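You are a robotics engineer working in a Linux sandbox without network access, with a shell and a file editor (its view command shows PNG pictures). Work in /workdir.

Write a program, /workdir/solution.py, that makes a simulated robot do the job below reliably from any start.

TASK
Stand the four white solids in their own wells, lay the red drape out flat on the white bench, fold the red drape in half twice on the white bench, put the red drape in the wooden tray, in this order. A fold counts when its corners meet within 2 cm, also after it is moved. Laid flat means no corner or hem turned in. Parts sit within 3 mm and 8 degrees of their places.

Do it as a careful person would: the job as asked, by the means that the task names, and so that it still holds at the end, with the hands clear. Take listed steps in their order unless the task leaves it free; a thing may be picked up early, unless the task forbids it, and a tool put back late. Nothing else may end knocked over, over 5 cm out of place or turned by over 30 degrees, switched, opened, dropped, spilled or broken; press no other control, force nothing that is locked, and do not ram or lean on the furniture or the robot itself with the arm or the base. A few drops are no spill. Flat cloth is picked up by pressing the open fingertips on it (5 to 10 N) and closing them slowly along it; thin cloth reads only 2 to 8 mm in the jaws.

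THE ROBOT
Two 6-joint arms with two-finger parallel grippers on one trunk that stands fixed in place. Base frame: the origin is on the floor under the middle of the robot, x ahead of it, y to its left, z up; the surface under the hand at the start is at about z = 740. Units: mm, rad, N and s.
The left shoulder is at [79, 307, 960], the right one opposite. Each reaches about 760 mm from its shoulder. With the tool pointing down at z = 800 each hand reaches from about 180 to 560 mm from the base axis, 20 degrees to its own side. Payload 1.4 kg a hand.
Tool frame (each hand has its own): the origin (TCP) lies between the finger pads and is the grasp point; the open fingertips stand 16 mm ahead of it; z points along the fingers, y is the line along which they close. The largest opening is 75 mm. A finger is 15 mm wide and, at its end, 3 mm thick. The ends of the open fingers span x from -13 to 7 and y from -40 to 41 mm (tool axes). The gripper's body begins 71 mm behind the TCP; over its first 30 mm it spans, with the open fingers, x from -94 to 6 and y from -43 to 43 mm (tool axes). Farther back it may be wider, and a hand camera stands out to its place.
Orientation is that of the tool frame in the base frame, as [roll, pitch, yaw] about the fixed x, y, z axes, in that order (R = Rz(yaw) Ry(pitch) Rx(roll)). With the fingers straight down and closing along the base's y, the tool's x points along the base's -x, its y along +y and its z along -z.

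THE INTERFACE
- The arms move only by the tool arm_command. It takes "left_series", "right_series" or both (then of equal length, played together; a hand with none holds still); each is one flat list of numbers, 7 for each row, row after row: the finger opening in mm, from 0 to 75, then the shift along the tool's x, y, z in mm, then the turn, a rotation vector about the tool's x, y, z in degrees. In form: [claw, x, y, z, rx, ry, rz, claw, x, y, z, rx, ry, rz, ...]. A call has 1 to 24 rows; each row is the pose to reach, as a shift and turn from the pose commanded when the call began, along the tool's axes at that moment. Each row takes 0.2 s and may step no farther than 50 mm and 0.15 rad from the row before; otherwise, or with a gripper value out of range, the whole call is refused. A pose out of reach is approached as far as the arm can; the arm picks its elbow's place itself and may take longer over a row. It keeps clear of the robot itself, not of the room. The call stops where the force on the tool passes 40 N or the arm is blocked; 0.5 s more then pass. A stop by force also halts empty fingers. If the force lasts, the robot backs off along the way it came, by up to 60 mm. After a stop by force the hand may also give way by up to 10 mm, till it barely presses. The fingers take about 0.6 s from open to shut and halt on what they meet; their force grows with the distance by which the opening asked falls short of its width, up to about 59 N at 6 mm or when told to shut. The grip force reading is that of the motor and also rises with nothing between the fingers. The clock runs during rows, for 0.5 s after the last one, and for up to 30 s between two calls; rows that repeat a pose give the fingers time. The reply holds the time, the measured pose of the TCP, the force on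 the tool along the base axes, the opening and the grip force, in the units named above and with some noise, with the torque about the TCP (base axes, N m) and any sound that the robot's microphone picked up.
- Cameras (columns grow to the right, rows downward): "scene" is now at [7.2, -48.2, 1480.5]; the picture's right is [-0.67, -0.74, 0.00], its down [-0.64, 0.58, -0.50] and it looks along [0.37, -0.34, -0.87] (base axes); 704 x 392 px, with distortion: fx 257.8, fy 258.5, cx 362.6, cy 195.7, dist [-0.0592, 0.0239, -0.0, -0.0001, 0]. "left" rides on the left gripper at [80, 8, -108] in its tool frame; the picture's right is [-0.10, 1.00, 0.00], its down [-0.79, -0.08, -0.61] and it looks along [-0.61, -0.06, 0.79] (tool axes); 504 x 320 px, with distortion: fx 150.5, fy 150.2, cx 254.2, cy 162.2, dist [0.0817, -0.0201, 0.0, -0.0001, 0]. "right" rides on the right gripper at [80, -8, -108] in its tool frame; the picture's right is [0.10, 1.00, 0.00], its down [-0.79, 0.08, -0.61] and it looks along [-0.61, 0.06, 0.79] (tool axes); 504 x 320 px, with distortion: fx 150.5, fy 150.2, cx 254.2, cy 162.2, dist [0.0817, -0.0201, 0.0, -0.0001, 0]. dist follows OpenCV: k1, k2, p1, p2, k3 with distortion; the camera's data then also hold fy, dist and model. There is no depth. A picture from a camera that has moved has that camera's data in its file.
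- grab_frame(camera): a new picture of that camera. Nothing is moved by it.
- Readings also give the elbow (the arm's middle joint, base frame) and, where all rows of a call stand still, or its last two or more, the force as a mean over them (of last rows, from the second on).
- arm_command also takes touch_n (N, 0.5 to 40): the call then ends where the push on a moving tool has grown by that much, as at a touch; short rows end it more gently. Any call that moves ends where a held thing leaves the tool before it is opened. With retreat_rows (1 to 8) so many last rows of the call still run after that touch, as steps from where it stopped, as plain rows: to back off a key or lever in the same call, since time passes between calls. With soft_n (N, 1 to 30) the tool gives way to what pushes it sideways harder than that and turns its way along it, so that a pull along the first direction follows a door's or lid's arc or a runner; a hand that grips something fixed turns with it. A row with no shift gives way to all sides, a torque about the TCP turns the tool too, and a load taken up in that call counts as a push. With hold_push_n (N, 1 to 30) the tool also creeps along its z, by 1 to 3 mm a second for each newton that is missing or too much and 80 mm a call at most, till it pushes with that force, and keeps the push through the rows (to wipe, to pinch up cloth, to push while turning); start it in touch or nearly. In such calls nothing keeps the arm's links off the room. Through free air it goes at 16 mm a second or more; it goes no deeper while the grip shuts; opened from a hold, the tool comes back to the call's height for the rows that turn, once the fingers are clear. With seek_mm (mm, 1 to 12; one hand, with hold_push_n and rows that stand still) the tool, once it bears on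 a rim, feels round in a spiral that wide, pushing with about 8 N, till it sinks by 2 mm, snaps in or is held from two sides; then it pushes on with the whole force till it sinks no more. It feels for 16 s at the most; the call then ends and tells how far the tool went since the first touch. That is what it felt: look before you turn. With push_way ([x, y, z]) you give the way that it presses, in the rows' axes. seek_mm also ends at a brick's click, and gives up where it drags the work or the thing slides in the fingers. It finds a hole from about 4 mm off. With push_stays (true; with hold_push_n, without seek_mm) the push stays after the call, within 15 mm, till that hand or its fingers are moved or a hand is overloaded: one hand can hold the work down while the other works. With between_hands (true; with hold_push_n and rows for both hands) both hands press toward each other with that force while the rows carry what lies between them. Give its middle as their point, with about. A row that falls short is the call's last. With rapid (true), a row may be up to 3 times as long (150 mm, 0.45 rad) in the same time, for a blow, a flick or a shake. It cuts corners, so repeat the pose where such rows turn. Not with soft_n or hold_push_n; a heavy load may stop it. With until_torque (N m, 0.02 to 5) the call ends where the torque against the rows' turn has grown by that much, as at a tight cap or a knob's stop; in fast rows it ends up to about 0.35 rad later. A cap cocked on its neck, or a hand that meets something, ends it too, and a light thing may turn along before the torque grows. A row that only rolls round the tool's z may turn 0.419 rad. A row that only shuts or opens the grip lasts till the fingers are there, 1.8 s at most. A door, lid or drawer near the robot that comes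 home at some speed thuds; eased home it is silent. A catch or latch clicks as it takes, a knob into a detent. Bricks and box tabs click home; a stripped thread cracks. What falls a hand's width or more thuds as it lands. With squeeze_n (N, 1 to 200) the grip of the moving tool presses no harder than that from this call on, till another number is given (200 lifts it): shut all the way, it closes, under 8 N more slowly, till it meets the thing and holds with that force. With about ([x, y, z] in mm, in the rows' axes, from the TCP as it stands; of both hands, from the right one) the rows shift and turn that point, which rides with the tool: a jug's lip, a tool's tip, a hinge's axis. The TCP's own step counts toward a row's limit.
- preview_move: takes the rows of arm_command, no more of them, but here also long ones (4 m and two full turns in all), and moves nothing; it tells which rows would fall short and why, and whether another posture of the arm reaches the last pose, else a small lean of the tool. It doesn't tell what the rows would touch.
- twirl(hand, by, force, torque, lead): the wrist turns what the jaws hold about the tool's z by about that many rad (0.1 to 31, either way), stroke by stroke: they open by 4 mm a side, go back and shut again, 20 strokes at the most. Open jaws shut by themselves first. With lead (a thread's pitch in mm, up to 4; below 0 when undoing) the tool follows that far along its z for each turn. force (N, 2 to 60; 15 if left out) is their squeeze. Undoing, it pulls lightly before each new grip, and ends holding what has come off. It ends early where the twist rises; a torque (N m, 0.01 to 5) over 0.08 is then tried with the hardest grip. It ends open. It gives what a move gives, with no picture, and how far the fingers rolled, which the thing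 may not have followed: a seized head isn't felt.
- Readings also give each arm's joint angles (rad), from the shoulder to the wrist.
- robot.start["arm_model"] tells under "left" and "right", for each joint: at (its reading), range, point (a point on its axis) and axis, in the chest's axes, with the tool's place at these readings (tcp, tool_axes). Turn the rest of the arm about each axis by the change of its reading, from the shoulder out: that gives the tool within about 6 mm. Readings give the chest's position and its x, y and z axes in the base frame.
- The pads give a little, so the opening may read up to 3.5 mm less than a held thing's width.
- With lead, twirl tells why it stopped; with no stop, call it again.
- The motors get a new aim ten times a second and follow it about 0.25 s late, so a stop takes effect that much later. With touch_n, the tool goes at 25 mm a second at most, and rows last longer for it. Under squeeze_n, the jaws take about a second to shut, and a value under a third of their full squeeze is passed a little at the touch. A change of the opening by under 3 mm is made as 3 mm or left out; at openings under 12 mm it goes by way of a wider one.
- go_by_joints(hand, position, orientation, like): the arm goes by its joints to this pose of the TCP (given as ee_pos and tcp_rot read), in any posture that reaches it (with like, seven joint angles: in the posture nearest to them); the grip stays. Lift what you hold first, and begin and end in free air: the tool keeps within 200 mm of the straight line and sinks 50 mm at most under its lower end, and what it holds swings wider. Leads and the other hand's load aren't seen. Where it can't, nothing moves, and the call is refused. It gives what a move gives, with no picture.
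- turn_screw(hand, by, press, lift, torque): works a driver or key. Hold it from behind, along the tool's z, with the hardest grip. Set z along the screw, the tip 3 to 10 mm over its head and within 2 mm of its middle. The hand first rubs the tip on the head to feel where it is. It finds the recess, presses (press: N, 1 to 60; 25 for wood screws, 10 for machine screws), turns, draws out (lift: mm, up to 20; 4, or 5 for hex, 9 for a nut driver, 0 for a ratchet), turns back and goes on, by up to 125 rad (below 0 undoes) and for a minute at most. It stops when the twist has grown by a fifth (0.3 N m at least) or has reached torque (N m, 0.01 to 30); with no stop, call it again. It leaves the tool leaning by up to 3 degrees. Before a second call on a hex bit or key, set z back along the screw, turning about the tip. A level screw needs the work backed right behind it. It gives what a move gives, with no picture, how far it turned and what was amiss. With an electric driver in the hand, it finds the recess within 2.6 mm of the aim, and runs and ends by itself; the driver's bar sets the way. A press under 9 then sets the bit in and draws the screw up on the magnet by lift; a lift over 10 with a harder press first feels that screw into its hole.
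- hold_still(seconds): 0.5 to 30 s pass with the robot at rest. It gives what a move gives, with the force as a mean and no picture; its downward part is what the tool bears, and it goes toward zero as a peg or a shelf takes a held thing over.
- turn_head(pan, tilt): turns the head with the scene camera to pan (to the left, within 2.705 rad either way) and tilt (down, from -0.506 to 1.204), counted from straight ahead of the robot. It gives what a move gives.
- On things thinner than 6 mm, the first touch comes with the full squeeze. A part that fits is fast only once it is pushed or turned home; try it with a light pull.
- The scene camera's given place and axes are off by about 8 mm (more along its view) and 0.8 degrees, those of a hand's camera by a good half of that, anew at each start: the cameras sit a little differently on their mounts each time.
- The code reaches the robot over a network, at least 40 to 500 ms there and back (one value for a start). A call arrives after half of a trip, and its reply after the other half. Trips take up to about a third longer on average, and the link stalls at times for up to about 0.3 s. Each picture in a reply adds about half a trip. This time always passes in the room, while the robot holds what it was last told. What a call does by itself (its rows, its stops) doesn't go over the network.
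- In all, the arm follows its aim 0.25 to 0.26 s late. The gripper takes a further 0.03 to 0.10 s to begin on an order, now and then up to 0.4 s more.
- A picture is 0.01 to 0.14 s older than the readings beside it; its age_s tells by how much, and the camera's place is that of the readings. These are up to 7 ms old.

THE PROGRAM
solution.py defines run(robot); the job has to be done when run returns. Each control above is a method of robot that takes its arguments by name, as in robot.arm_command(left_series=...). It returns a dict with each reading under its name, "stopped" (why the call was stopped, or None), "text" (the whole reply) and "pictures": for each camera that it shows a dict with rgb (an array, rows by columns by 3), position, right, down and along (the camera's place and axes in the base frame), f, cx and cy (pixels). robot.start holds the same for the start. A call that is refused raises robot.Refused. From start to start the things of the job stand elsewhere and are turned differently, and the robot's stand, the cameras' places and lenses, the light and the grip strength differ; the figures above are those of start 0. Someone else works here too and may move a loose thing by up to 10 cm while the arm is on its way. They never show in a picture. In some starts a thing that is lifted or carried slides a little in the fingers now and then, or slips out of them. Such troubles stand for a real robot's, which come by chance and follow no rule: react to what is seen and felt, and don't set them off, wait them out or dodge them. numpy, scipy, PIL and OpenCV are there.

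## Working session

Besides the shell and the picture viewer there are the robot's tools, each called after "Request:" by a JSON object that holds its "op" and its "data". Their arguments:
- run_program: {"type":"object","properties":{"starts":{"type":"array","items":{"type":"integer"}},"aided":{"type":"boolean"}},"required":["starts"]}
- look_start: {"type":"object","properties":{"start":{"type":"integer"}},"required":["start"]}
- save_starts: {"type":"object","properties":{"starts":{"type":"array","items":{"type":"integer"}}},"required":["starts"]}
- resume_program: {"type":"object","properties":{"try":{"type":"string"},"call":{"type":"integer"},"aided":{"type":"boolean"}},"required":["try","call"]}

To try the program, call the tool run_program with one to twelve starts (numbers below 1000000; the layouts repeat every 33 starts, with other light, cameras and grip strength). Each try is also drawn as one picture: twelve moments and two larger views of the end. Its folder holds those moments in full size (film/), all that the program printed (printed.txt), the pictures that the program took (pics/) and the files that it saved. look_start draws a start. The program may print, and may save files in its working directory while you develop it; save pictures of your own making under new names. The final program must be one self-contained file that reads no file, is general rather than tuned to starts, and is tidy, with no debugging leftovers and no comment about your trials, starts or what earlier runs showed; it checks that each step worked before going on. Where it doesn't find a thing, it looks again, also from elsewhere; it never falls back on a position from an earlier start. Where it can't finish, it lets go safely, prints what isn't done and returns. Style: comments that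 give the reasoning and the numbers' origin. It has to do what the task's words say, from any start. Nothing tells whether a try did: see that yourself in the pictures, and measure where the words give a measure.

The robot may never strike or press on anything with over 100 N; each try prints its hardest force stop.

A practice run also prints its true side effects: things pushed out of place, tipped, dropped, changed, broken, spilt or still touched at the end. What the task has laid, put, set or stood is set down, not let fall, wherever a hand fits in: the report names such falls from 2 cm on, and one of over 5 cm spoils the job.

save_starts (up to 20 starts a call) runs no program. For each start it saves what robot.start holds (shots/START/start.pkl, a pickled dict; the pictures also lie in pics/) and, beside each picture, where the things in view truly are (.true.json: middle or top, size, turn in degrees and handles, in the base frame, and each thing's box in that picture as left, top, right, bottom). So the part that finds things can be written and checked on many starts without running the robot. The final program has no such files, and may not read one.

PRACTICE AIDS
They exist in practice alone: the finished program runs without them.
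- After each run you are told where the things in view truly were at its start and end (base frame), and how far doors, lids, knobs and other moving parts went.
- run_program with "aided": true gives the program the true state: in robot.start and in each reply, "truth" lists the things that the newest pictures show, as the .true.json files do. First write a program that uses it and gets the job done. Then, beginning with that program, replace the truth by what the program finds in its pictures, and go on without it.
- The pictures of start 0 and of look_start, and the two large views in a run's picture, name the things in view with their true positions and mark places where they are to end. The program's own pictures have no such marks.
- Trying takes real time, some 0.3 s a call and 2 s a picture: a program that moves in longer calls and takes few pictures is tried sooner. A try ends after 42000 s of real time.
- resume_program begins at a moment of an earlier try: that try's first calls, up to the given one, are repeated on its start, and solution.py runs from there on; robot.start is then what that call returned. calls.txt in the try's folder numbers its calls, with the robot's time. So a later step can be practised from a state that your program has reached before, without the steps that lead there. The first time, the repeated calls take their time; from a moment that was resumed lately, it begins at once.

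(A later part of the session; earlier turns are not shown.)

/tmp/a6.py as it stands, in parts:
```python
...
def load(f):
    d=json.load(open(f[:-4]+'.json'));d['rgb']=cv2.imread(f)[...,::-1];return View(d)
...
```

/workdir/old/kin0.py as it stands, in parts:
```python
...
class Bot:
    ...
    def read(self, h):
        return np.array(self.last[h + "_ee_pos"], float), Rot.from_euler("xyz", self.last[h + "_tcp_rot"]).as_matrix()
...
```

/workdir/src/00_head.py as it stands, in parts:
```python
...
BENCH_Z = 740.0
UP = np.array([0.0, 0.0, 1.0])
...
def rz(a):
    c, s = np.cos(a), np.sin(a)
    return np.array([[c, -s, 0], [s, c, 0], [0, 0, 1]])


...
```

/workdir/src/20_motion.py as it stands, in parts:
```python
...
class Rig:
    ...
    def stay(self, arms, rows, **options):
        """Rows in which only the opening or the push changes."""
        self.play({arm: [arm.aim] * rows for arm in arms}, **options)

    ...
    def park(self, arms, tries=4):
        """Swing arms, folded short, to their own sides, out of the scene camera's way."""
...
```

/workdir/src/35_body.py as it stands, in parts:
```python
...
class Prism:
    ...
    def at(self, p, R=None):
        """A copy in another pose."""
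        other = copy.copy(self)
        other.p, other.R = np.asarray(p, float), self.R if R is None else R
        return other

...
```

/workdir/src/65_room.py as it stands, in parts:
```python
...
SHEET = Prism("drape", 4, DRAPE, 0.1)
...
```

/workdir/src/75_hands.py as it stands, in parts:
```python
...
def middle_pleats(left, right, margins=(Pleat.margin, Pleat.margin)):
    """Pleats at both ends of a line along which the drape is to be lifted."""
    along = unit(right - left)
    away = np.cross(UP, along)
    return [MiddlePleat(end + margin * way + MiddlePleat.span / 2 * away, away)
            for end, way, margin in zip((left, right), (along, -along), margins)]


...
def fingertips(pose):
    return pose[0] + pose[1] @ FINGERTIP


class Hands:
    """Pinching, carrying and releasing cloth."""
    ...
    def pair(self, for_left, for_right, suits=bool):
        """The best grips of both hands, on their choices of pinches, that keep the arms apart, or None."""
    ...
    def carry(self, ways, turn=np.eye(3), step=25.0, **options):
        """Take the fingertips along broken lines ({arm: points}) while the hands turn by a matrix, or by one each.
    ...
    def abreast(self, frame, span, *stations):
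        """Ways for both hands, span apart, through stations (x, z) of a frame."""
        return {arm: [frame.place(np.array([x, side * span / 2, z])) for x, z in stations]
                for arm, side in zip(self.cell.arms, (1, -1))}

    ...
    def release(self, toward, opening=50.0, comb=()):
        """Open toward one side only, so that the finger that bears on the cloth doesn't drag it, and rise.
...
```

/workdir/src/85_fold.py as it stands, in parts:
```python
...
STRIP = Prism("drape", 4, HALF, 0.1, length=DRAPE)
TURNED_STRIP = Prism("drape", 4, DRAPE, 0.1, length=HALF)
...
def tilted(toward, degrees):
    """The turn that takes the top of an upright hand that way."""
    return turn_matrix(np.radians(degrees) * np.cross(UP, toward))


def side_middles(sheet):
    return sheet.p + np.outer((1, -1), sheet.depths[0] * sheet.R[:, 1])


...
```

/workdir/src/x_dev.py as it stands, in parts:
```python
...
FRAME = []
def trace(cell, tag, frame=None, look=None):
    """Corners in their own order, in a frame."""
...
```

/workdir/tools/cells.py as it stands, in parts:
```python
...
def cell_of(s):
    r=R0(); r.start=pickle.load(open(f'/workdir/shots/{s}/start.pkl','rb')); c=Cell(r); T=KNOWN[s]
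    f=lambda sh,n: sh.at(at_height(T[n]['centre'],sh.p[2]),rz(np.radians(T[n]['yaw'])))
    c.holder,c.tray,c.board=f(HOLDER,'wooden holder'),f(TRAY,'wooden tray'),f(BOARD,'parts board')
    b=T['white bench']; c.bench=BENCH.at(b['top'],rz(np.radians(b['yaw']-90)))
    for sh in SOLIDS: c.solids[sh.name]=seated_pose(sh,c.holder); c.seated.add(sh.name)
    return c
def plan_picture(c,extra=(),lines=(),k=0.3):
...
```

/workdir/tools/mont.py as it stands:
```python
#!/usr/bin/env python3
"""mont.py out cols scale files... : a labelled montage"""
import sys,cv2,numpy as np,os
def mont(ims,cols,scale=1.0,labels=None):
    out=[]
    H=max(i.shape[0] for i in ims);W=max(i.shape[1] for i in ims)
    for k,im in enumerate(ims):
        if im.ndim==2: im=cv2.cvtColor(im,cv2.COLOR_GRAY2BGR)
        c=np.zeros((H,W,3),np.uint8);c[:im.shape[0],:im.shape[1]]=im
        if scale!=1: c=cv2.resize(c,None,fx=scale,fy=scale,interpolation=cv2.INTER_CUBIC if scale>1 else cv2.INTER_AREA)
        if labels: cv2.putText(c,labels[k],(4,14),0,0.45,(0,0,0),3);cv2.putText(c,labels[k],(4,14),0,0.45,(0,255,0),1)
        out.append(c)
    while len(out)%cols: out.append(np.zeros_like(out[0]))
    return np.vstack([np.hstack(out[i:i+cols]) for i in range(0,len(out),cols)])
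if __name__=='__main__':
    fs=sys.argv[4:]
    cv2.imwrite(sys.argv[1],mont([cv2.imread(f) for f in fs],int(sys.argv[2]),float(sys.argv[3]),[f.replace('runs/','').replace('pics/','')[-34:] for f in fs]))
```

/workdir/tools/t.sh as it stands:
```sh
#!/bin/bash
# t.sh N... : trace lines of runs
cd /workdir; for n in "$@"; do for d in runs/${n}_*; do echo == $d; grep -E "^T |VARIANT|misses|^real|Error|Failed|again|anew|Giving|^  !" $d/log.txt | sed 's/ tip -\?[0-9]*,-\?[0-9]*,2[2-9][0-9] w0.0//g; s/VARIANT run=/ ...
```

Request:
{"op": "resume_program", "data": {"try": "122_start5", "call": 301, "aided": true}}

```text
start 5: the program ran to its end; ended at 593 s after 17 calls; force stops 0; side effects: drape tray was pushed out of place; drape is still touched; picture: runs/126_start5/film.png
truly, at the start (base frame, mm): wooden holder middle [525.0, 409.0, 752.0], turned 157.0 degrees; white cube middle [226.0, 429.0, 770.0], turned -84.0 degrees; white cylinder middle [306.0, 437.0, 783.0], turned -84.0 degrees; white six-sided prism middle [318.0, 531.0, 779.0], turned -72.0 degrees; white ball middle [217.0, 512.0, 774.0], turned -84.0 degrees; red drape middle [380.0, 161.0, 762.0], its own corners [[400.0, 188.0, 740.0], [295.0, 250.0, 741.0], [379.0, 95.0, 741.0], [499.0, 101.0, 743.0]], 23% lying open; white bench top [496.0, 140.0, 740.0], turned 90.0 degrees; drape tray top [319.0, -105.0, 745.0], turned -96.0 degrees; wooden tray middle [319.0, -105.0, 754.0], turned -96.0 degrees; parts board middle [261.0, 475.0, 747.0], turned -84.0 degrees
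truly, at the end (base frame, mm): wooden holder middle [525.0, 409.0, 752.0], turned 157.0 degrees; white cube middle [226.0, 429.0, 770.0], turned -84.0 degrees; white cylinder middle [306.0, 437.0, 783.0], turned -84.0 degrees; white six-sided prism middle [318.0, 531.0, 779.0], turned -72.0 degrees; white ball middle [217.0, 512.0, 774.0], turned -84.0 degrees; red drape middle [340.0, -299.0, 750.0], its own corners [[437.0, -205.0, 749.0], [434.0, -225.0, 749.0], [437.0, -207.0, 746.0], [437.0, -206.0, 747.0]], 24% lying open; white bench top [496.0, 140.0, 740.0], turned 90.0 degrees; drape tray top [339.0, -308.0, 745.0], turned -95.0 degrees; wooden tray middle [339.0, -308.0, 754.0], turned -95.0 degrees; parts board middle [261.0, 475.0, 747.0], turned -84.0 degrees
```

```bash
cd /workdir && tools/t.sh 125 126; python3 tools/mont.py v/a.png 4 0.4 runs/12[56]_start5/dbg_*{pinched,lifted,drawn,down}.jpg
```

```text
== runs/125_start5
"122_start5",call=301,do="e",bite=50,span=70,tipped=0.06,press=10
T pinched x [  4.  -7. -11.   0.] y [ 1.  6. -2.  0.] z [1. 3. 1. 1.] w6.5 worst 14
T lifted x [  1. -19.  -9.   0.] y [ 0.  2. -2.  0.] z [2. 4. 1. 1.] w2.5 worst 20
T drawn x [  1. -24.   6.   0.] y [ 1.  0. -2.  0.] z [9. 9. 6. 7.] w2.5 worst 30
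T down x [  1. -23.   6.   0.] y [ 1. -1. -1.  0.] z [9. 9. 6. 7.] w2.5 worst 29
real 91
== runs/126_start5
"122_start5",call=301,do="e",bite=40,span=60,tipped=0.08,press=10,tilt=15
T pinched x [  4.  -7. -11.   0.] y [-0.  5. -3.  0.] z [1. 3. 1. 1.] w2.5 worst 14
T lifted x [  4. -13. -10.   0.] y [-0.  3. -3.  0.] z [3. 4. 1. 1.] w2.5 worst 17
T drawn x [  2. -18.   0.   0.] y [0. 0. 0. 0.] z [9. 9. 6. 7.] w2.5 worst 20
T down x [  1. -19.  -1.   0.] y [ 0. -1. -0.  0.] z [9. 9. 6. 7.] w2.5 worst 20
real 91
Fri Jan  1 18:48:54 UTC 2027
```

View /workdir/v/a.png

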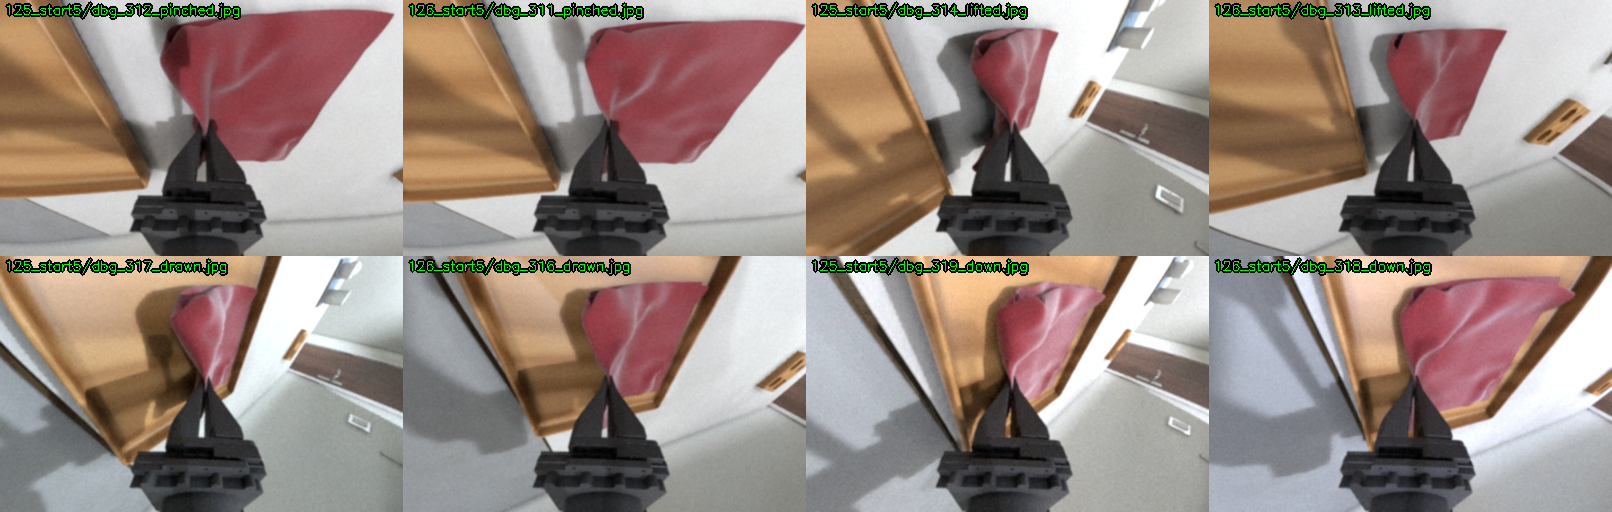

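```bash
cd /workdir; cp /tmp/exp.py old/exp_pull.py; cat > /tmp/exp.py <<'E'
for a, (b, t) in zip(c.arms, more["hands"]): h.bearing[a], h.tilt[a], h.held[a] = b, t, None
goal, span = STRIP.at(*more["goal"]), more["span"]; FRAME[:] = [goal]
X, Y = goal.R.T[:2]
h.carry(h.abreast(goal, span, (138, 186), (70, 140), (-30, 42), (-50, 22)), tilted(-X, 40), step=16)
h.carry(h.abreast(goal, span, (-75, 22)), step=16); trace(c, "laid", goal, R)
tip = fingertips(R.goal); still = [fingertips(L.goal)]
h.held.pop(R)
h.carry({R: [tip + 2 * X]}, claw=20.0, step=1)
h.carry({L: still, R: [tip + 5 * X + 72 * Y]}, step=10); trace(c, "slid", goal, R)
c.stay([R], 3, claw=0.0); trace(c, "regrip", goal, R)
h.held = {L: None}; h.release(-X, 24, np.outer((-20, -45), X) + 12 * UP); c.park([L]); trace(c, "alone", goal, R)
h.held = {R: None}; tip = fingertips(R.goal)
h.carry({R: [tip - 25 * X + 35 * UP]}, step=12); trace(c, "lifted", goal, R)
h.carry({R: [tip - 70 * X + 35 * UP]}, step=12); trace(c, "drawn", goal, R)
h.carry({R: [tip - 100 * X]}, step=12); h.release(-X, 24, np.outer((-20, -45), X) + 12 * UP); trace(c, "down", goal, R)
E
cat > /tmp/variants <<'E'
run="119_start5",call=253,do="e"
E
```

```text
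(no output)
```

Request:
{"op": "resume_program", "data": {"try": "119_start5", "call": 253, "aided": true}}

```text
start 5: the program ran to its end; ended at 522 s after 21 calls; force stops 0; side effects: drape tray was pushed out of place; picture: runs/127_start5/film.png
truly, at the start (base frame, mm): wooden holder middle [525.0, 409.0, 752.0], turned 157.0 degrees; white cube middle [226.0, 429.0, 770.0], turned -84.0 degrees; white cylinder middle [306.0, 437.0, 783.0], turned -84.0 degrees; white six-sided prism middle [318.0, 531.0, 779.0], turned -72.0 degrees; white ball middle [217.0, 512.0, 774.0], turned -84.0 degrees; red drape middle [380.0, 161.0, 762.0], its own corners [[400.0, 188.0, 740.0], [295.0, 250.0, 741.0], [379.0, 95.0, 741.0], [499.0, 101.0, 743.0]], 23% lying open; white bench top [496.0, 140.0, 740.0], turned 90.0 degrees; drape tray top [319.0, -105.0, 745.0], turned -96.0 degrees; wooden tray middle [319.0, -105.0, 754.0], turned -96.0 degrees; parts board middle [261.0, 475.0, 747.0], turned -84.0 degrees
truly, at the end (base frame, mm): wooden holder middle [525.0, 409.0, 752.0], turned 157.0 degrees; white cube middle [226.0, 429.0, 770.0], turned -84.0 degrees; white cylinder middle [306.0, 437.0, 783.0], turned -84.0 degrees; white six-sided prism middle [318.0, 531.0, 779.0], turned -72.0 degrees; white ball middle [217.0, 512.0, 774.0], turned -84.0 degrees; red drape middle [377.0, 30.0, 744.0], its own corners [[502.0, -28.0, 745.0], [479.0, -53.0, 741.0], [485.0, -31.0, 741.0], [494.0, -26.0, 741.0]], 28% lying open; white bench top [496.0, 140.0, 740.0], turned 90.0 degrees; drape tray top [320.0, -306.0, 745.0], turned -95.0 degrees; wooden tray middle [320.0, -306.0, 754.0], turned -95.0 degrees; parts board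 middle [261.0, 475.0, 747.0], turned -84.0 degrees
```

```bash
cd /workdir && tools/t.sh 127; grep lack runs/127_start5/log.txt; python3 tools/mont.py v/a.png 4 0.4 runs/127_start5/dbg_*.jpg
```

```text
== runs/127_start5
"119_start5",call=253,do="e"
T laid x 102,93,83,93 y -105,-104,-103,-101 z 1,3,1,1 top 47 tip -80,72,33 w1.6 tip -78,-79,22 w2.2 WORST 18
T slid x 87,79,70,79 y -97,-95,-95,-93 z 1,3,1,1 top 50 tip -81,82,32 w1.6 tip -68,-9,22 w20.1 WORST 17
T regrip x 87,79,69,79 y -97,-95,-94,-93 z 1,3,1,1 top 50 tip -81,82,32 w1.6 tip -69,-8,22 w8.1 WORST 18
T alone x 82,74,64,74 y -97,-94,-93,-92 z 1,3,1,1 top 46 tip -74,-3,22 w8.1 WORST 18
T lifted x 57,26,41,51 y -110,-122,-106,-105 z 5,1,1,1 top 84 tip -99,-7,56 w8.1 WORST 34
T drawn x 2,-30,-13,-4 y -128,-136,-121,-121 z 5,1,1,1 top 87 tip -140,-7,59 w8.1 WORST 33
T down x 0,-33,-16,-6 y -128,-136,-121,-122 z 5,1,1,1 top 31 WORST 34
real 176
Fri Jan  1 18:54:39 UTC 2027
```

View /workdir/v/a.png

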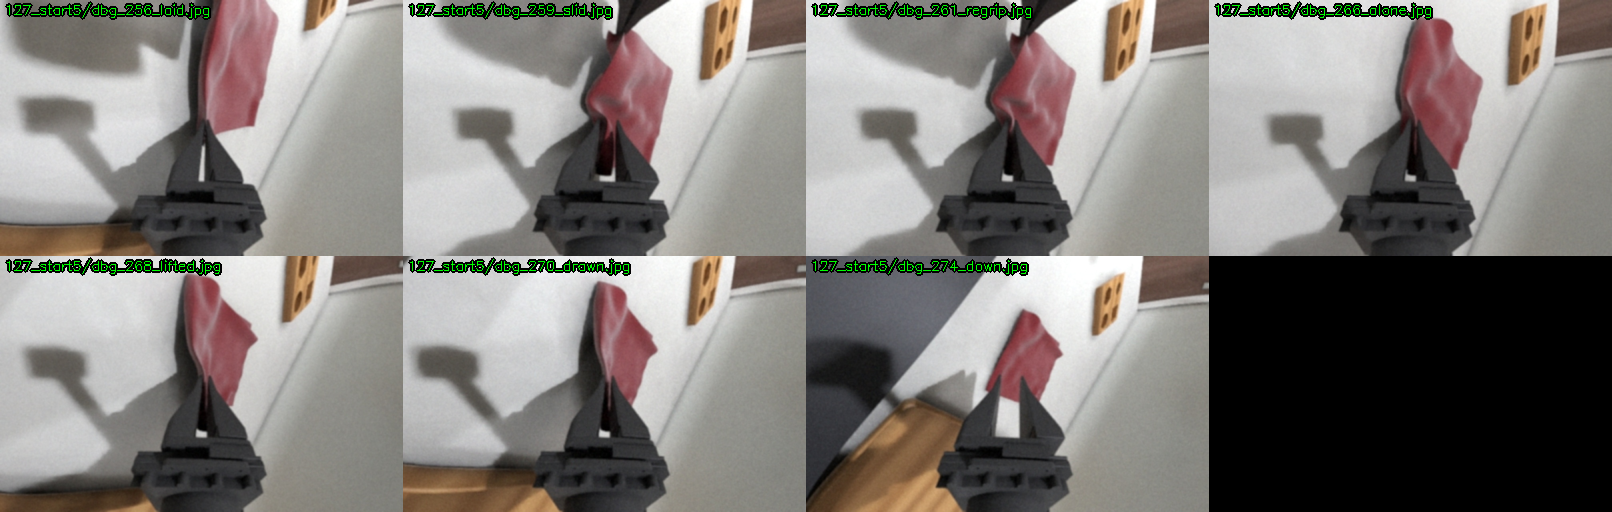

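```bash
cd /workdir; cp src/88_stow.py old/88_stow_onehand16.py; cat src/65_room.py; sed -n '/def obstacles/,$p' src/50_cell.py
```

```text
# ---------------------------------------------------------------- making room

DRAPE = 395.0  # the side of the square drape
SHEET = Prism("drape", 4, DRAPE, 0.1)
LAY_REACH = 740.0    # from a shoulder to a corner over which the hand can still hold the drape up
NEAREST_X = 214.0    # nearer than this, the robot's beam keeps an upright hand from the hem
ROOM = 30.0          # wanted round the flat drape, which lands within 20 mm of its aim
FINGER_ROOM = 45.0   # wanted beside an edge that is to be pinched


def pinched(margin, ample):
    """A cost that is zero for an ample margin, 1 for none and infinite for less."""
    return np.inf if margin < 0 else max(0.0, 1 - margin / ample) ** 2


def site_cost(cell, site):
    """How bad a place is for the flat drape; its x axis is the way in which the drape is drawn out."""
    corners = site.place(site.corners[:4])
    reaches = norm((corners - np.repeat([cell.left.shoulder, cell.right.shoulder], 2, 0))[:, :2])
    cost = 2 * pinched(LAY_REACH - reaches.max(), 110) + pinched(corners[:, 0].min() - NEAREST_X, 25)
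    if cost == np.inf:
        return cost
    beside_holder = room_round(site, [cell.holder]) - ROOM / 2
    # The tray is easy to shift; the filled holder is left alone if at all possible.
    return (cost + pinched(cell.edge_gap(corners).min() - 8, ROOM) + pinched(cell.wall_gap(corners, 0) - 40, ROOM)
            + pinched(room_round(site, [cell.board]) - 8, ROOM) + 1.5 * site.yaw ** 2
            + min(pinched(beside_holder, 40), 1.5 + abs(beside_holder) / 25)
            + max(0.0, FINGER_ROOM - room_round(site, [cell.tray])) / 300)


def free_places(cell, thing, within):
    """The poses on the bench to which the holder or the tray can slide straight, the nearest first."""
    steps = np.arange(-15, 16) * within / 15
    turns = (0.0, wrap(cell.bench.yaw - thing.yaw, np.pi / 2))[:1 + (thing is cell.tray)]
    others = cell.neighbours(thing)
    least = min(8.0, room_round(thing, others) - 1)
    for x, y, turn in sorted(itertools.product(steps, steps, turns), key=lambda m: np.hypot(*m[:2]) + 150 * abs(m[2])):
        way = [thing.at(thing.p + [t * x, t * y, 0], rz(t * turn) @ thing.R) for t in (1, 0.75, 0.5, 0.25)]
        corners = way[0].place(thing.corners)
        if (cell.edge_gap(corners).min() > -thing.across / 9 and cell.wall_gap(corners, 0) > 20
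                and all(room_round(pose, others) > least for pose in way)):
            yield way[0]


def nearest_place(cell, thing, within, suits):
    """The nearest free place that suits and to which a hand can bring the thing, or None."""
    if suits(thing):
        return thing
    tried = []
    for goal in free_places(cell, thing, within):
        if all(norm(goal.p - p) > within / 8 for p in tried) and suits(goal):
            if cell.shift_plan(thing, goal)[0] > 0:
                return goal
            tried.append(goal.p)
            if len(tried) == 6:
                break
    return None


def plan_site(cell):
    """Where to lay the drape out, and where the holder and the tray must stand for that."""
    sites = [SHEET.at([x, y, BENCH_Z], rz(np.radians(yaw)))
             for x, y, yaw in itertools.product(range(390, 521, 10), range(-450, 451, 10), range(-30, 31, 5))]
    tried = []
    for cost, site in sorted(((site_cost(cell, site), site) for site in sites), key=first):
        if cost == np.inf:
            break
        if all(norm(site.p - p) > 15 for p in tried):
            tried.append(site.p)
            goals = {thing: nearest_place(cell, thing, within, lambda goal: room_round(goal, [site]) > least(goal))
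                     for thing, within, least in ((cell.holder, 180, lambda goal: ROOM / (1 + (goal is cell.holder))),
                                                  (cell.tray, 260, lambda goal: FINGER_ROOM))}
            if all(goals.values()):
                print("site", site.p[:2], round(np.degrees(site.yaw)), "%.2f" % cost, len(tried), [(goal.p - thing.p)[:2] for thing, goal in goals.items()])  # dev
                return site, goals
    raise Failed("there is no room to lay the drape out")


def clear_site(cell, site):
    """The site if it is still free, else a new one, with the holder and the tray shifted off it."""
    if site and room_round(site, [cell.holder, cell.tray]) > 5:
        return site
    site, goals = plan_site(cell)
    for thing, goal in goals.items():
        cell.shift(thing, goal)
    return site
    def obstacles(self, but=None):
        things = [self.holder, self.tray, self.board, self.heap, *self.solids.values()]
        return [thing for thing in things if thing and (not but or thing.name != but.name)]

    def ease(self, arm, p, R, balls, obstacles):
        """The least margin of a pose and of the way up from it: 0 for none, near 1 for ample."""
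        if R[2, 2] > -0.4 or norm(p - arm.shoulder) > 780:
            return -9.0
        margin = arm.leeway(p, R) / 0.2
        if margin > 0:
            centres, radii = p + balls[:, :3] @ R.T, balls[:, 3]
            # The farther back on the hand, the less exactly its place is known.
            ample = 6 + 0.08 * norm(balls[:, :3])
            margin = min(1.0, margin, arm.leeway(p + LIFT * UP, R) / 0.2, self.wall_gap(centres, radii) / 40,
                         ((centres[:, 2] - BENCH_Z - radii) / ample).min())
            for thing in obstacles:
                gap = ((thing.gap(centres) - radii) / ample).min()
                margin = min(margin, 0.8 + gap / 5 if thing is self.heap else gap)  # the drape may be brushed
        # Of equals, take an upright hand with its wrist little rolled.
        return margin - 0.3 * (1 + R[2, 2]) - 0.02 * abs(arm.joints(p, R)[5])

    def viewpoints(self, arm, target, nearest, count):
        """Poses in free air that show target above the fingertips, from as near as the arm gets."""
        azimuth, poses = heading(target - arm.shoulder), []
        for distance in np.linspace(nearest, 480, 1500):
            lean, slant, roll, aside, more = self.chance.uniform(
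                [-0.15, -0.45, -1.5, -0.2, 0], [0.75, 0.45, 1.5, 0.2, 70])
            R = rz(azimuth) @ ry(-lean) @ rx(slant) @ tool_turn(roll)
            p = target - R @ ((distance + more) * unit([-0.29, aside, 1]) + self.cameras[arm].mount[0])
            centres, radii = p + OPEN_HAND[:, :3] @ R.T, OPEN_HAND[:, 3]
            if ((centres[:, 2] - radii).min() > CLEAR_Z and self.wall_gap(centres, radii) > 90
                    and arm.leeway(p, R) > 0.1):
                poses.append((p, R))
                if len(poses) == 5 * count:
                    break
        return spread_out(arm, poses, count)

    def inspect(self, arm, target, nearest, count):
        """Views of target from several sides."""
        views = []
        self.park([other for other in self.arms if other is not arm])
        for pose in self.viewpoints(arm, target, nearest, count):
            try:
                self.travel(arm, *pose, claw=OPEN, rest=3)
            except Stopped as trouble:
                print(f"Looking from where the {arm.hand} arm stopped: {trouble}")
            views.append(self.look(arm))
        return views

    def overview(self):
        """Scene views, with the head turned if need be, till holder, tray and board are found."""
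        pan, tilt = self.robot.start["head pan, tilt"]
        views, things = [], [None] * 3
        for turn in (0.0, 0.45, -0.45):
            if turn:
                self.note(self.robot.turn_head(pan=pan + turn, tilt=tilt))
            views.append(self.look())
            things = [old or new for old, new in zip(things, find_furnishing(views[-1]))]
            if all(things):
                self.holder, self.tray, self.board = things
                return views
        raise Failed("the holder, the tray and the parts board are not all to be seen")

    def survey(self):
        """Find the furnishing and calibrate the cameras and arms on it."""
        self.park(self.arms)
        views = self.overview()
        self.holder = with_wells_turned_right(self.holder, views)
        # The board and the tray stand toward the bench's two ends, along its front.
        back = heading(self.board.p - self.tray.p) - np.pi / 2
        self.bench = find_bench(views, (self.board.p + self.tray.p) / 2 + 190 * level(back),
                                back + np.radians(np.arange(-22, 22)))
        for arm in self.arms:
            arm.wall = self.bench.R[:, 0], self.bench.R[:, 0] @ self.bench.p + self.bench.across / 2
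        for arm in (self.right, self.left):
            targets = sorted([(self.holder.p, 230), (self.tray.p, 340)],
                             key=lambda target: norm(target[0] - arm.shoulder))
            for target, count in zip(targets, (5, 4)):
                views += self.inspect(arm, *target, count)
        calibrate(views, [self.holder, self.tray])
        self.bench = find_bench(views, self.bench.p, self.bench.yaw + np.radians([-1, 0, 1]))
        self.first_glance = self.glance()

    def refind(self, thing, view, hiding=()):
        """Take the holder's or the tray's pose from a view, if that shows it."""
        seated = [self.solids[name] for name in self.seated]
        found = refind_wood(thing, view, seated + list(hiding))
        if found:
            self.note_moved(thing, found)
        return bool(found)

    def note_moved(self, thing, to):
        for name in self.seated if thing is self.holder else ():
            self.solids[name] = self.solids[name].within(thing.p, thing.R).carried_by(to.p, to.R)
        thing.p, thing.R = to.p, to.R

    def glance(self):
        """A view from the head with the arms out of the way; notes what has been moved."""
        self.park(self.arms)
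        view = self.look()
        for arm in self.arms:
            view.mask_arm(arm)
        self.heap = find_heap(view)
        for thing in (self.holder, self.tray):
            found = refind_wood(thing, view, [self.solids[name] for name in self.seated])
            if found and norm(found.p - thing.p) > 12:
                self.note_moved(thing, found)
        return view

    def neighbours(self, thing):
        """What stays where it is when the holder or the tray is shifted."""
        return [other for other in self.obstacles(but=thing) if thing.gap(at_height(other.p, thing.p[2])) > 0]

    def handles(self, thing):
        """Where the holder or the tray can be gripped, in its own axes: fingertip place, yaw, width."""
        sides = np.arange(4) * np.pi / 2
        if thing is self.tray:
            walls = [(rz(side) @ [along, 137, -2], side, 5.0) for side in sides for along in range(-105, 106, 35)]
        else:
            # The wall between an empty well and the outside, or a seated solid that can't turn in its well.
            walls = [(centre + rz(side) @ [0, 29, -10], side, 16.0)
                     for name, (centre, _) in WELLS.items() if name not in self.seated
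                     for side in sides if centre @ rz(side)[:, 1] > 0]
            walls += [(WELLS[shape.name][0] + 10 * UP, yaw, shape.across)
                      for shape in (CUBE, HEXAGON) if shape.name in self.seated
                      for yaw in np.arange(shape.sides // 2) * 2 * np.pi / shape.sides]
        return [Handle(point, yaw + flip, width) for point, yaw, width in walls for flip in (0, np.pi)]

    def shift_plan(self, thing, goal):
        """The ease, arm, handle and lean of the easiest way to slide the holder or the tray to goal."""
        best, fixed = (-np.inf,), self.neighbours(thing)
        for arm, handle in itertools.product(self.arms, self.handles(thing)):
            balls = hand_balls(handle.opening)
            balls = balls[balls[:, 2] < 0]  # the fingertips go into the thing
            near = [other for other in self.obstacles() if other is thing or other.gap(thing.place(handle.point)) > 0]
            lever = norm(np.cross(thing.R @ handle.point, unit(goal.p - thing.p)))
            for lean in LEANS:
                ease = np.inf
                for body, obstacles in ((thing, near), (goal, fixed), (goal.at((thing.p + goal.p) / 2), fixed)):
                    if ease > best[0]:
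                        ease = min(ease, self.ease(arm, *handle.pose(body, lean), balls, obstacles) - lever / 600)
                best = max(best, (ease, arm, handle, lean), key=first)
        return best

    def shift(self, thing, goal):
        """Slide the holder or the tray along the bench to goal."""
        self.homes.setdefault(thing.name, thing.at(thing.p))
        for _ in range(5):
            if norm(thing.p - goal.p) < 12 and abs(wrap(thing.yaw - goal.yaw)) < 0.15:
                return
            ease, arm, handle, lean = self.shift_plan(thing, goal)
            print("shift", thing.name, (goal.p - thing.p)[:2], round(np.degrees(wrap(goal.yaw - thing.yaw))), "%.2f" % ease, arm.hand, handle.point, handle.width, round(np.degrees(lean)), "call", SPY[0].calls)  # dev
            if ease < -0.1:
                break
            try:
                self.slide(thing, goal, arm, handle, lean)
            except Stopped as trouble:
                print(f"Shifting the {thing.name} was stopped: {trouble}")
                self.let_go([arm], handle.opening)
                self.glance()
        raise Failed(f"the {thing.name} could not be shifted")

    def slide(self, thing, goal, arm, handle, lean):
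        """One try at shifting; it ends early if the thing is not where it was."""
        self.park([other for other in self.arms if other is not arm])
        self.travel(arm, *handle.pose(thing.raised(LIFT), lean), claw=handle.opening, rest=3)
        before = thing.p
        if not self.refind(thing, self.look(arm)) or norm(thing.p - before) > 20:
            self.refind(thing, self.glance())
            if norm(thing.p - before) > 12:
                return
            self.travel(arm, *handle.pose(thing.raised(LIFT), lean), rest=0)
        self.move(arm, *handle.pose(thing.raised(28), lean), step=15)
        self.settle([arm])
        self.move(arm, *handle.pose(thing, lean), step=6, rest=1)
        self.stay([arm], 4, claw=0.0)
        print("   width", arm.width)  # dev
        if abs(arm.width - handle.width) < 3 + 0.3 * handle.width:
            held = thing.within(*arm.pose)
            self.move(arm, *handle.pose(goal.raised(1), lean), step=8)
            self.settle([arm], within=6)
            if arm.width > handle.width / 4:
                self.note_moved(thing, goal.at(at_height(held.carried_by(*arm.pose).p, thing.p[2])))
        self.let_go([arm], handle.opening - 8)
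        if not self.refind(thing, self.look(arm)):
            self.refind(thing, self.glance())
```

```bash
cd /workdir && cat tools/cells.py tools/check_sites.py; cat tools/lib.py; ls tools
```

```text
"""cell_of(layout): a Cell with the true furnishing and the solids seated; draw(cells): plan pictures"""
exec(open('/workdir/tools/lib.py').read())
KNOWN=pickle.load(open('/workdir/tools/known.pkl','rb'))
KNOWN[4]['parts board']=dict(centre=[559,122,747],yaw=45)
for s,y in ((8,240),(13,140),(14,140),(15,140),(28,240)): KNOWN[s]['white bench']=dict(top=[496,y,740],yaw=90)
class R0: pass
class _S: calls=0
SPY=[_S]
def cell_of(s):
    r=R0(); r.start=pickle.load(open(f'/workdir/shots/{s}/start.pkl','rb')); c=Cell(r); T=KNOWN[s]
    f=lambda sh,n: sh.at(at_height(T[n]['centre'],sh.p[2]),rz(np.radians(T[n]['yaw'])))
    c.holder,c.tray,c.board=f(HOLDER,'wooden holder'),f(TRAY,'wooden tray'),f(BOARD,'parts board')
    b=T['white bench']; c.bench=BENCH.at(b['top'],rz(np.radians(b['yaw']-90)))
    for sh in SOLIDS: c.solids[sh.name]=seated_pose(sh,c.holder); c.seated.add(sh.name)
    return c
def plan_picture(c,extra=(),lines=(),k=0.3):
    im=np.full((int(1150*k),int(1700*k),3),255,np.uint8)
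    px=lambda P: np.int32(np.c_[(850-np.reshape(P,(-1,3))[:,1])*k,(1000-np.reshape(P,(-1,3))[:,0])*k])
    box=lambda t,col,w=1: cv2.polylines(im,[px(t.place(t.corners[:t.sides]))],True,col,w,cv2.LINE_AA)
    cv2.fillPoly(im,[px([[-80,-410,0],[150,-410,0],[150,410,0],[-80,410,0]])],(220,220,220))
    for t,col in ((c.bench,(0,0,0)),(c.holder,(0,140,220)),(c.tray,(0,140,220)),(c.board,(220,100,0))): box(t,col)
    for t,col in extra: box(t,col)
    for P in lines: cv2.polylines(im,[px(P)],False,(200,0,200),1,cv2.LINE_AA)
    return im
exec(open('/workdir/tools/cells.py').read())
import builtins
def print(*a): pass
SITES=pickle.load(open('/workdir/tools/sites.pkl','rb')); ims=[]
class Q:
    def __init__(s,sh): s.p=sh.p; s.corners=sh.place(sh.corners[:4]); sd=np.roll(s.corners,-1,0)-s.corners; s.out=np.cross(unit(sd),UP); s.middles=s.corners+sd/2
for s in map(int,sys.argv[1:]):
    t=time.time(); c=cell_of(s); h=Hands(c); msg=[s]; extra=[]
    for a in c.arms: a.wall = c.bench.R[:, 0], c.bench.R[:, 0] @ c.bench.p + c.bench.across / 2
    try:
        site=SHEET.at(*SITES[s][:2]); home=c.tray.p.copy()
        for k,g in zip((c.holder,c.tray),SITES[s][2]): c.note_moved(k,k.at(*g))
        extra+=[(site,(0,0,255))]
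        f=Folding(h,site); st=f.strip_place(); extra+=[(st,(0,160,0))]
        msg+=['strip',st.p[:2],round(np.degrees(st.yaw)),'%.1f'%crowding(c,st,c.tray)]
        T=Strip(Q(st).corners,c.arms); side,arms,lower,inward=T.side,T.arms,T.lower,T.inward; early,turn,late=f.in_turn(T)
        _, joints, lack = give_way({early.arm: (early.pinch.inner + 25 * UP, turn @ early.R)}, np.zeros(3),[c.tray])
        gap = min(arms_gap(**joints, **{late.arm.hand: late.arm.joints(*late.pose(z))}) for z in (0, 45, LIFT))
        draw = max(0.0, side * lower[:, 1].mean() - 215)
        msg+=['lead' if early.arm is arms[0] else 'follow','gap %.0f'%gap,np.degrees([early.lean,late.lean]).round(),'draw %.0f'%draw]
        pk=PACKET.at(lower.mean(0)-(draw+HALF/2)*inward,rz(heading(-inward))); extra+=[(pk,(200,0,200))]
        c.heap=Prism("drape",4,.85*HALF,65.,top=65.).at(at_height(pk.p,772),pk.R)
        S=Stowing(h,-inward); q=Q(pk); view=View(c.cameras[None],c.robot.start['pictures']['scene'])
        goal=nearest_place(c,c.tray,330,lambda tray: sample(view.open, view.project(tray.place(0.9 * tray.corners))).all() and S.berth(q,tray))
        if goal:
            b=S.berth(q,goal); turn=wrap(b.yaw-pk.yaw); msg+=['tray',(goal.p-c.tray.p)[:2].round()]; extra+=[(goal.at(goal.p),(0,200,200)),(b,(200,100,0))]
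            old=c.tray.at(c.tray.p); c.note_moved(c.tray,goal); pl=h.slide_plan(q.p,b.p,turn); c.note_moved(c.tray,old)
            msg+=['slide',(b.p-q.p)[:2].round(),round(np.degrees(turn)),pl and pl[0].arm.hand]
        else: msg+=['NO STOW']
    except Failed as e: msg.append(e)
    ims.append(plan_picture(c,extra))
    builtins.print(*msg,'%.0fs'%(time.time()-t),flush=True)
ims+=[ims[0]*0]*(-len(ims)%3)
cv2.imwrite('/workdir/v/a%s.png'%sys.argv[1],np.vstack([np.hstack(ims[i:i+3]) for i in range(0,len(ims),3)]))
"""Loads the src modules for offline work."""
import glob,pickle,sys,json,time
sys.path.insert(0,'/workdir/tools')
from mont import mont
for _f in sorted(glob.glob('/workdir/src/[0-9]*.py')): exec(compile(open(_f).read(),_f,'exec'))
np.set_printoptions(precision=2,suppress=True,linewidth=170)
def bgr(v,scale=1):
    im=(np.clip(v.colour[...,::-1]*215,0,255)).astype(np.uint8)
    return cv2.resize(im,None,fx=scale,fy=scale,interpolation=cv2.INTER_CUBIC) if scale!=1 else im.copy()
def dots(im,uv,scale=1,col=(0,255,0),r=1):
    for u in np.asarray(uv).reshape(-1,2):
        if abs(u).max()<5000: cv2.circle(im,tuple(int(round(16*((x+.5)*scale-.5))) for x in u),int(16*r),col,-1,cv2.LINE_AA,4)
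    return im
def load_survey(f):
    st,out=pickle.load(open(f,'rb'))
    arms={h:Arm(h,st) for h in SIDE};cams={h:Camera(h,st,arms.get(h)) for h in ('scene','left','right')}
    V=[];T={t['name']:t for t in st['truth']}
    for o in out:
        if o['cam'] in arms: arms[o['cam']].drag=o['drag'];arms[o['cam']].width=75
        V.append(View(cams[o['cam']],o['pic']));T.update(o['truth'])
    return V,T,arms,cams

SHAPES={s.name:s for s in (CUBE,HEXAGON,CYLINDER,BALL,HOLDER,TRAY,BOARD)}
def show(*a,**k): pass
def miss(*a): return ''
def load_dbg(f):
    d=pickle.load(open(f,'rb')); v=View.__new__(View); v.__dict__.update(d['view']); v.colour=v.colour.astype(np.float32); v.grey=v.colour.mean(2); v.bench=v.open&v.white&(v.grey>0.38)
    return v,[SHAPES[n].at(p,R) for n,p,R in d['things'] if n in SHAPES],d['points'],d['truth']
b.sh
body.py
cells.py
check_sites.py
crop.py
dm.py
known.pkl
lib.py
log.sh
map_turn.py
mont.py
near.py
pl.py
plot.py
sites.pkl
sub.py
sum.sh
t.sh
tipview.py
top.py
tx.py
txt.py
zoom.py
```

```bash
cd /workdir && cat > /tmp/m.py <<'E'
exec(open('/workdir/tools/cells.py').read())
import builtins
def print(*a): pass
SITES=pickle.load(open('/workdir/tools/sites.pkl','rb')); ims=[]
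for s in range(33):
    c=cell_of(s); site=SHEET.at(*SITES[s][:2]); ex=[(site,(0,0,255))]+[(k.at(*g),(0,200,0)) for k,g in zip((c.holder,c.tray),SITES[s][2])]
    im=plan_picture(c,ex,k=0.19); cv2.putText(im,str(s),(4,16),0,0.55,(0,0,0),1); ims.append(im[:200])
ims+=[ims[0]*0]*(-len(ims)%6)
cv2.imwrite('/workdir/v/a.png',np.vstack([np.hstack(ims[i:i+6]) for i in range(0,len(ims),6)]))
c=cell_of(5); h=Hands(c); c.solids={}; c.holder=c.holder.at(np.array([0,3000.,750])); c.tray=c.tray.at(np.array([0,-3000.,750])); c.board=c.board.at(np.array([0,2000.,750]))
for yaw in (0,15,30):
  builtins.print('yaw',yaw,' y=',list(range(-240,241,60)))
  for x in (220,250,280,400,460,490,520,550):
    row=[]
    for y in range(-240,241,60):
        f=SHEET.at([x,y,BENCH_Z],rz(np.radians(yaw))); g=h.pair(*zip(middle_pleats(*side_middles(TURNED_STRIP.at(f.p,f.R)),(16,23))))
        row.append('%2d/%2d'%tuple(np.degrees([k.lean for k in g])) if g else '  -  ')
    builtins.print(x,*row)
E
python3 /tmp/m.py; grep -n "^LEANS" src/*.py
```

```text
yaw 0  y= [-240, -180, -120, -60, 0, 60, 120, 180, 240]
220   -     -     -     -     -     -     -     -     -  
250 25/-10 25/-10 20/-14 25/20 20/25 20/25 -14/20 -10/25 -10/25
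280 25/-10 20/-14 20/-14 20/25 20/25 20/25 -14/20 -14/20 -10/25
400 29/-10 20/-14 14/-20 14/-20 -20/10 -14/20 -14/20 -14/20 -5/35
460 45/ 0 35/ 5 20/-14 10/-20 -20/10 -20/10 -14/20  5/35  0/45
490   -   40/ 0 29/14 20/-14 -20/10 -14/20 14/29  0/40   -  
520   -   45/ 0 40/ 0 -20/10 -14/20  5/-25  0/40   -     -  
550   -     -   -29/14 -25/-14 -20/-20 -14/-25   -     -     -  
yaw 15  y= [-240, -180, -120, -60, 0, 60, 120, 180, 240]
220   -     -     -     -     -     -     -     -     -  
250   -     -     -     -     -     -     -     -     -  
280 25/-10 25/-10 25/-10 25/-10 20/-14 20/25 20/25 20/25 20/25
400 25/-10 25/-10 20/-14 20/-14 14/-20 14/-20 10/-20 14/29  0/45
460 35/-5 25/-10 20/-14 14/-20 14/-20 14/-20 10/-20  0/-35   -  
490 40/ 0 29/-10 20/-14 14/-20 14/-20  5/-29   -     -     -  
520 45/ 0 35/-5 29/14 25/-10   -     -     -     -     -  
550   -   45/-10   -     -     -     -     -     -     -  
yaw 30  y= [-240, -180, -120, -60, 0, 60, 120, 180, 240]
220   -     -     -     -     -     -     -     -     -  
250   -     -     -     -     -     -     -     -     -  
280   -     -     -     -     -     -     -     -     -  
400 25/-10 25/-10 25/-10 25/-10 25/-10 20/-14 14/-20   -     -  
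460 29/-10 25/-10 25/-10 25/-10 29/14   -     -     -     -  
490 40/ 0 35/-5 29/14 35/ 5   -     -     -     -     -  
520 45/-10 35/ 5 40/ 0   -     -     -     -     -     -  
550 45/-10 45/-10   -     -     -     -     -     -     -  
src/50_cell.py:3:LEANS = sorted(np.radians(np.arange(-55, 56, 5)), key=abs)
```

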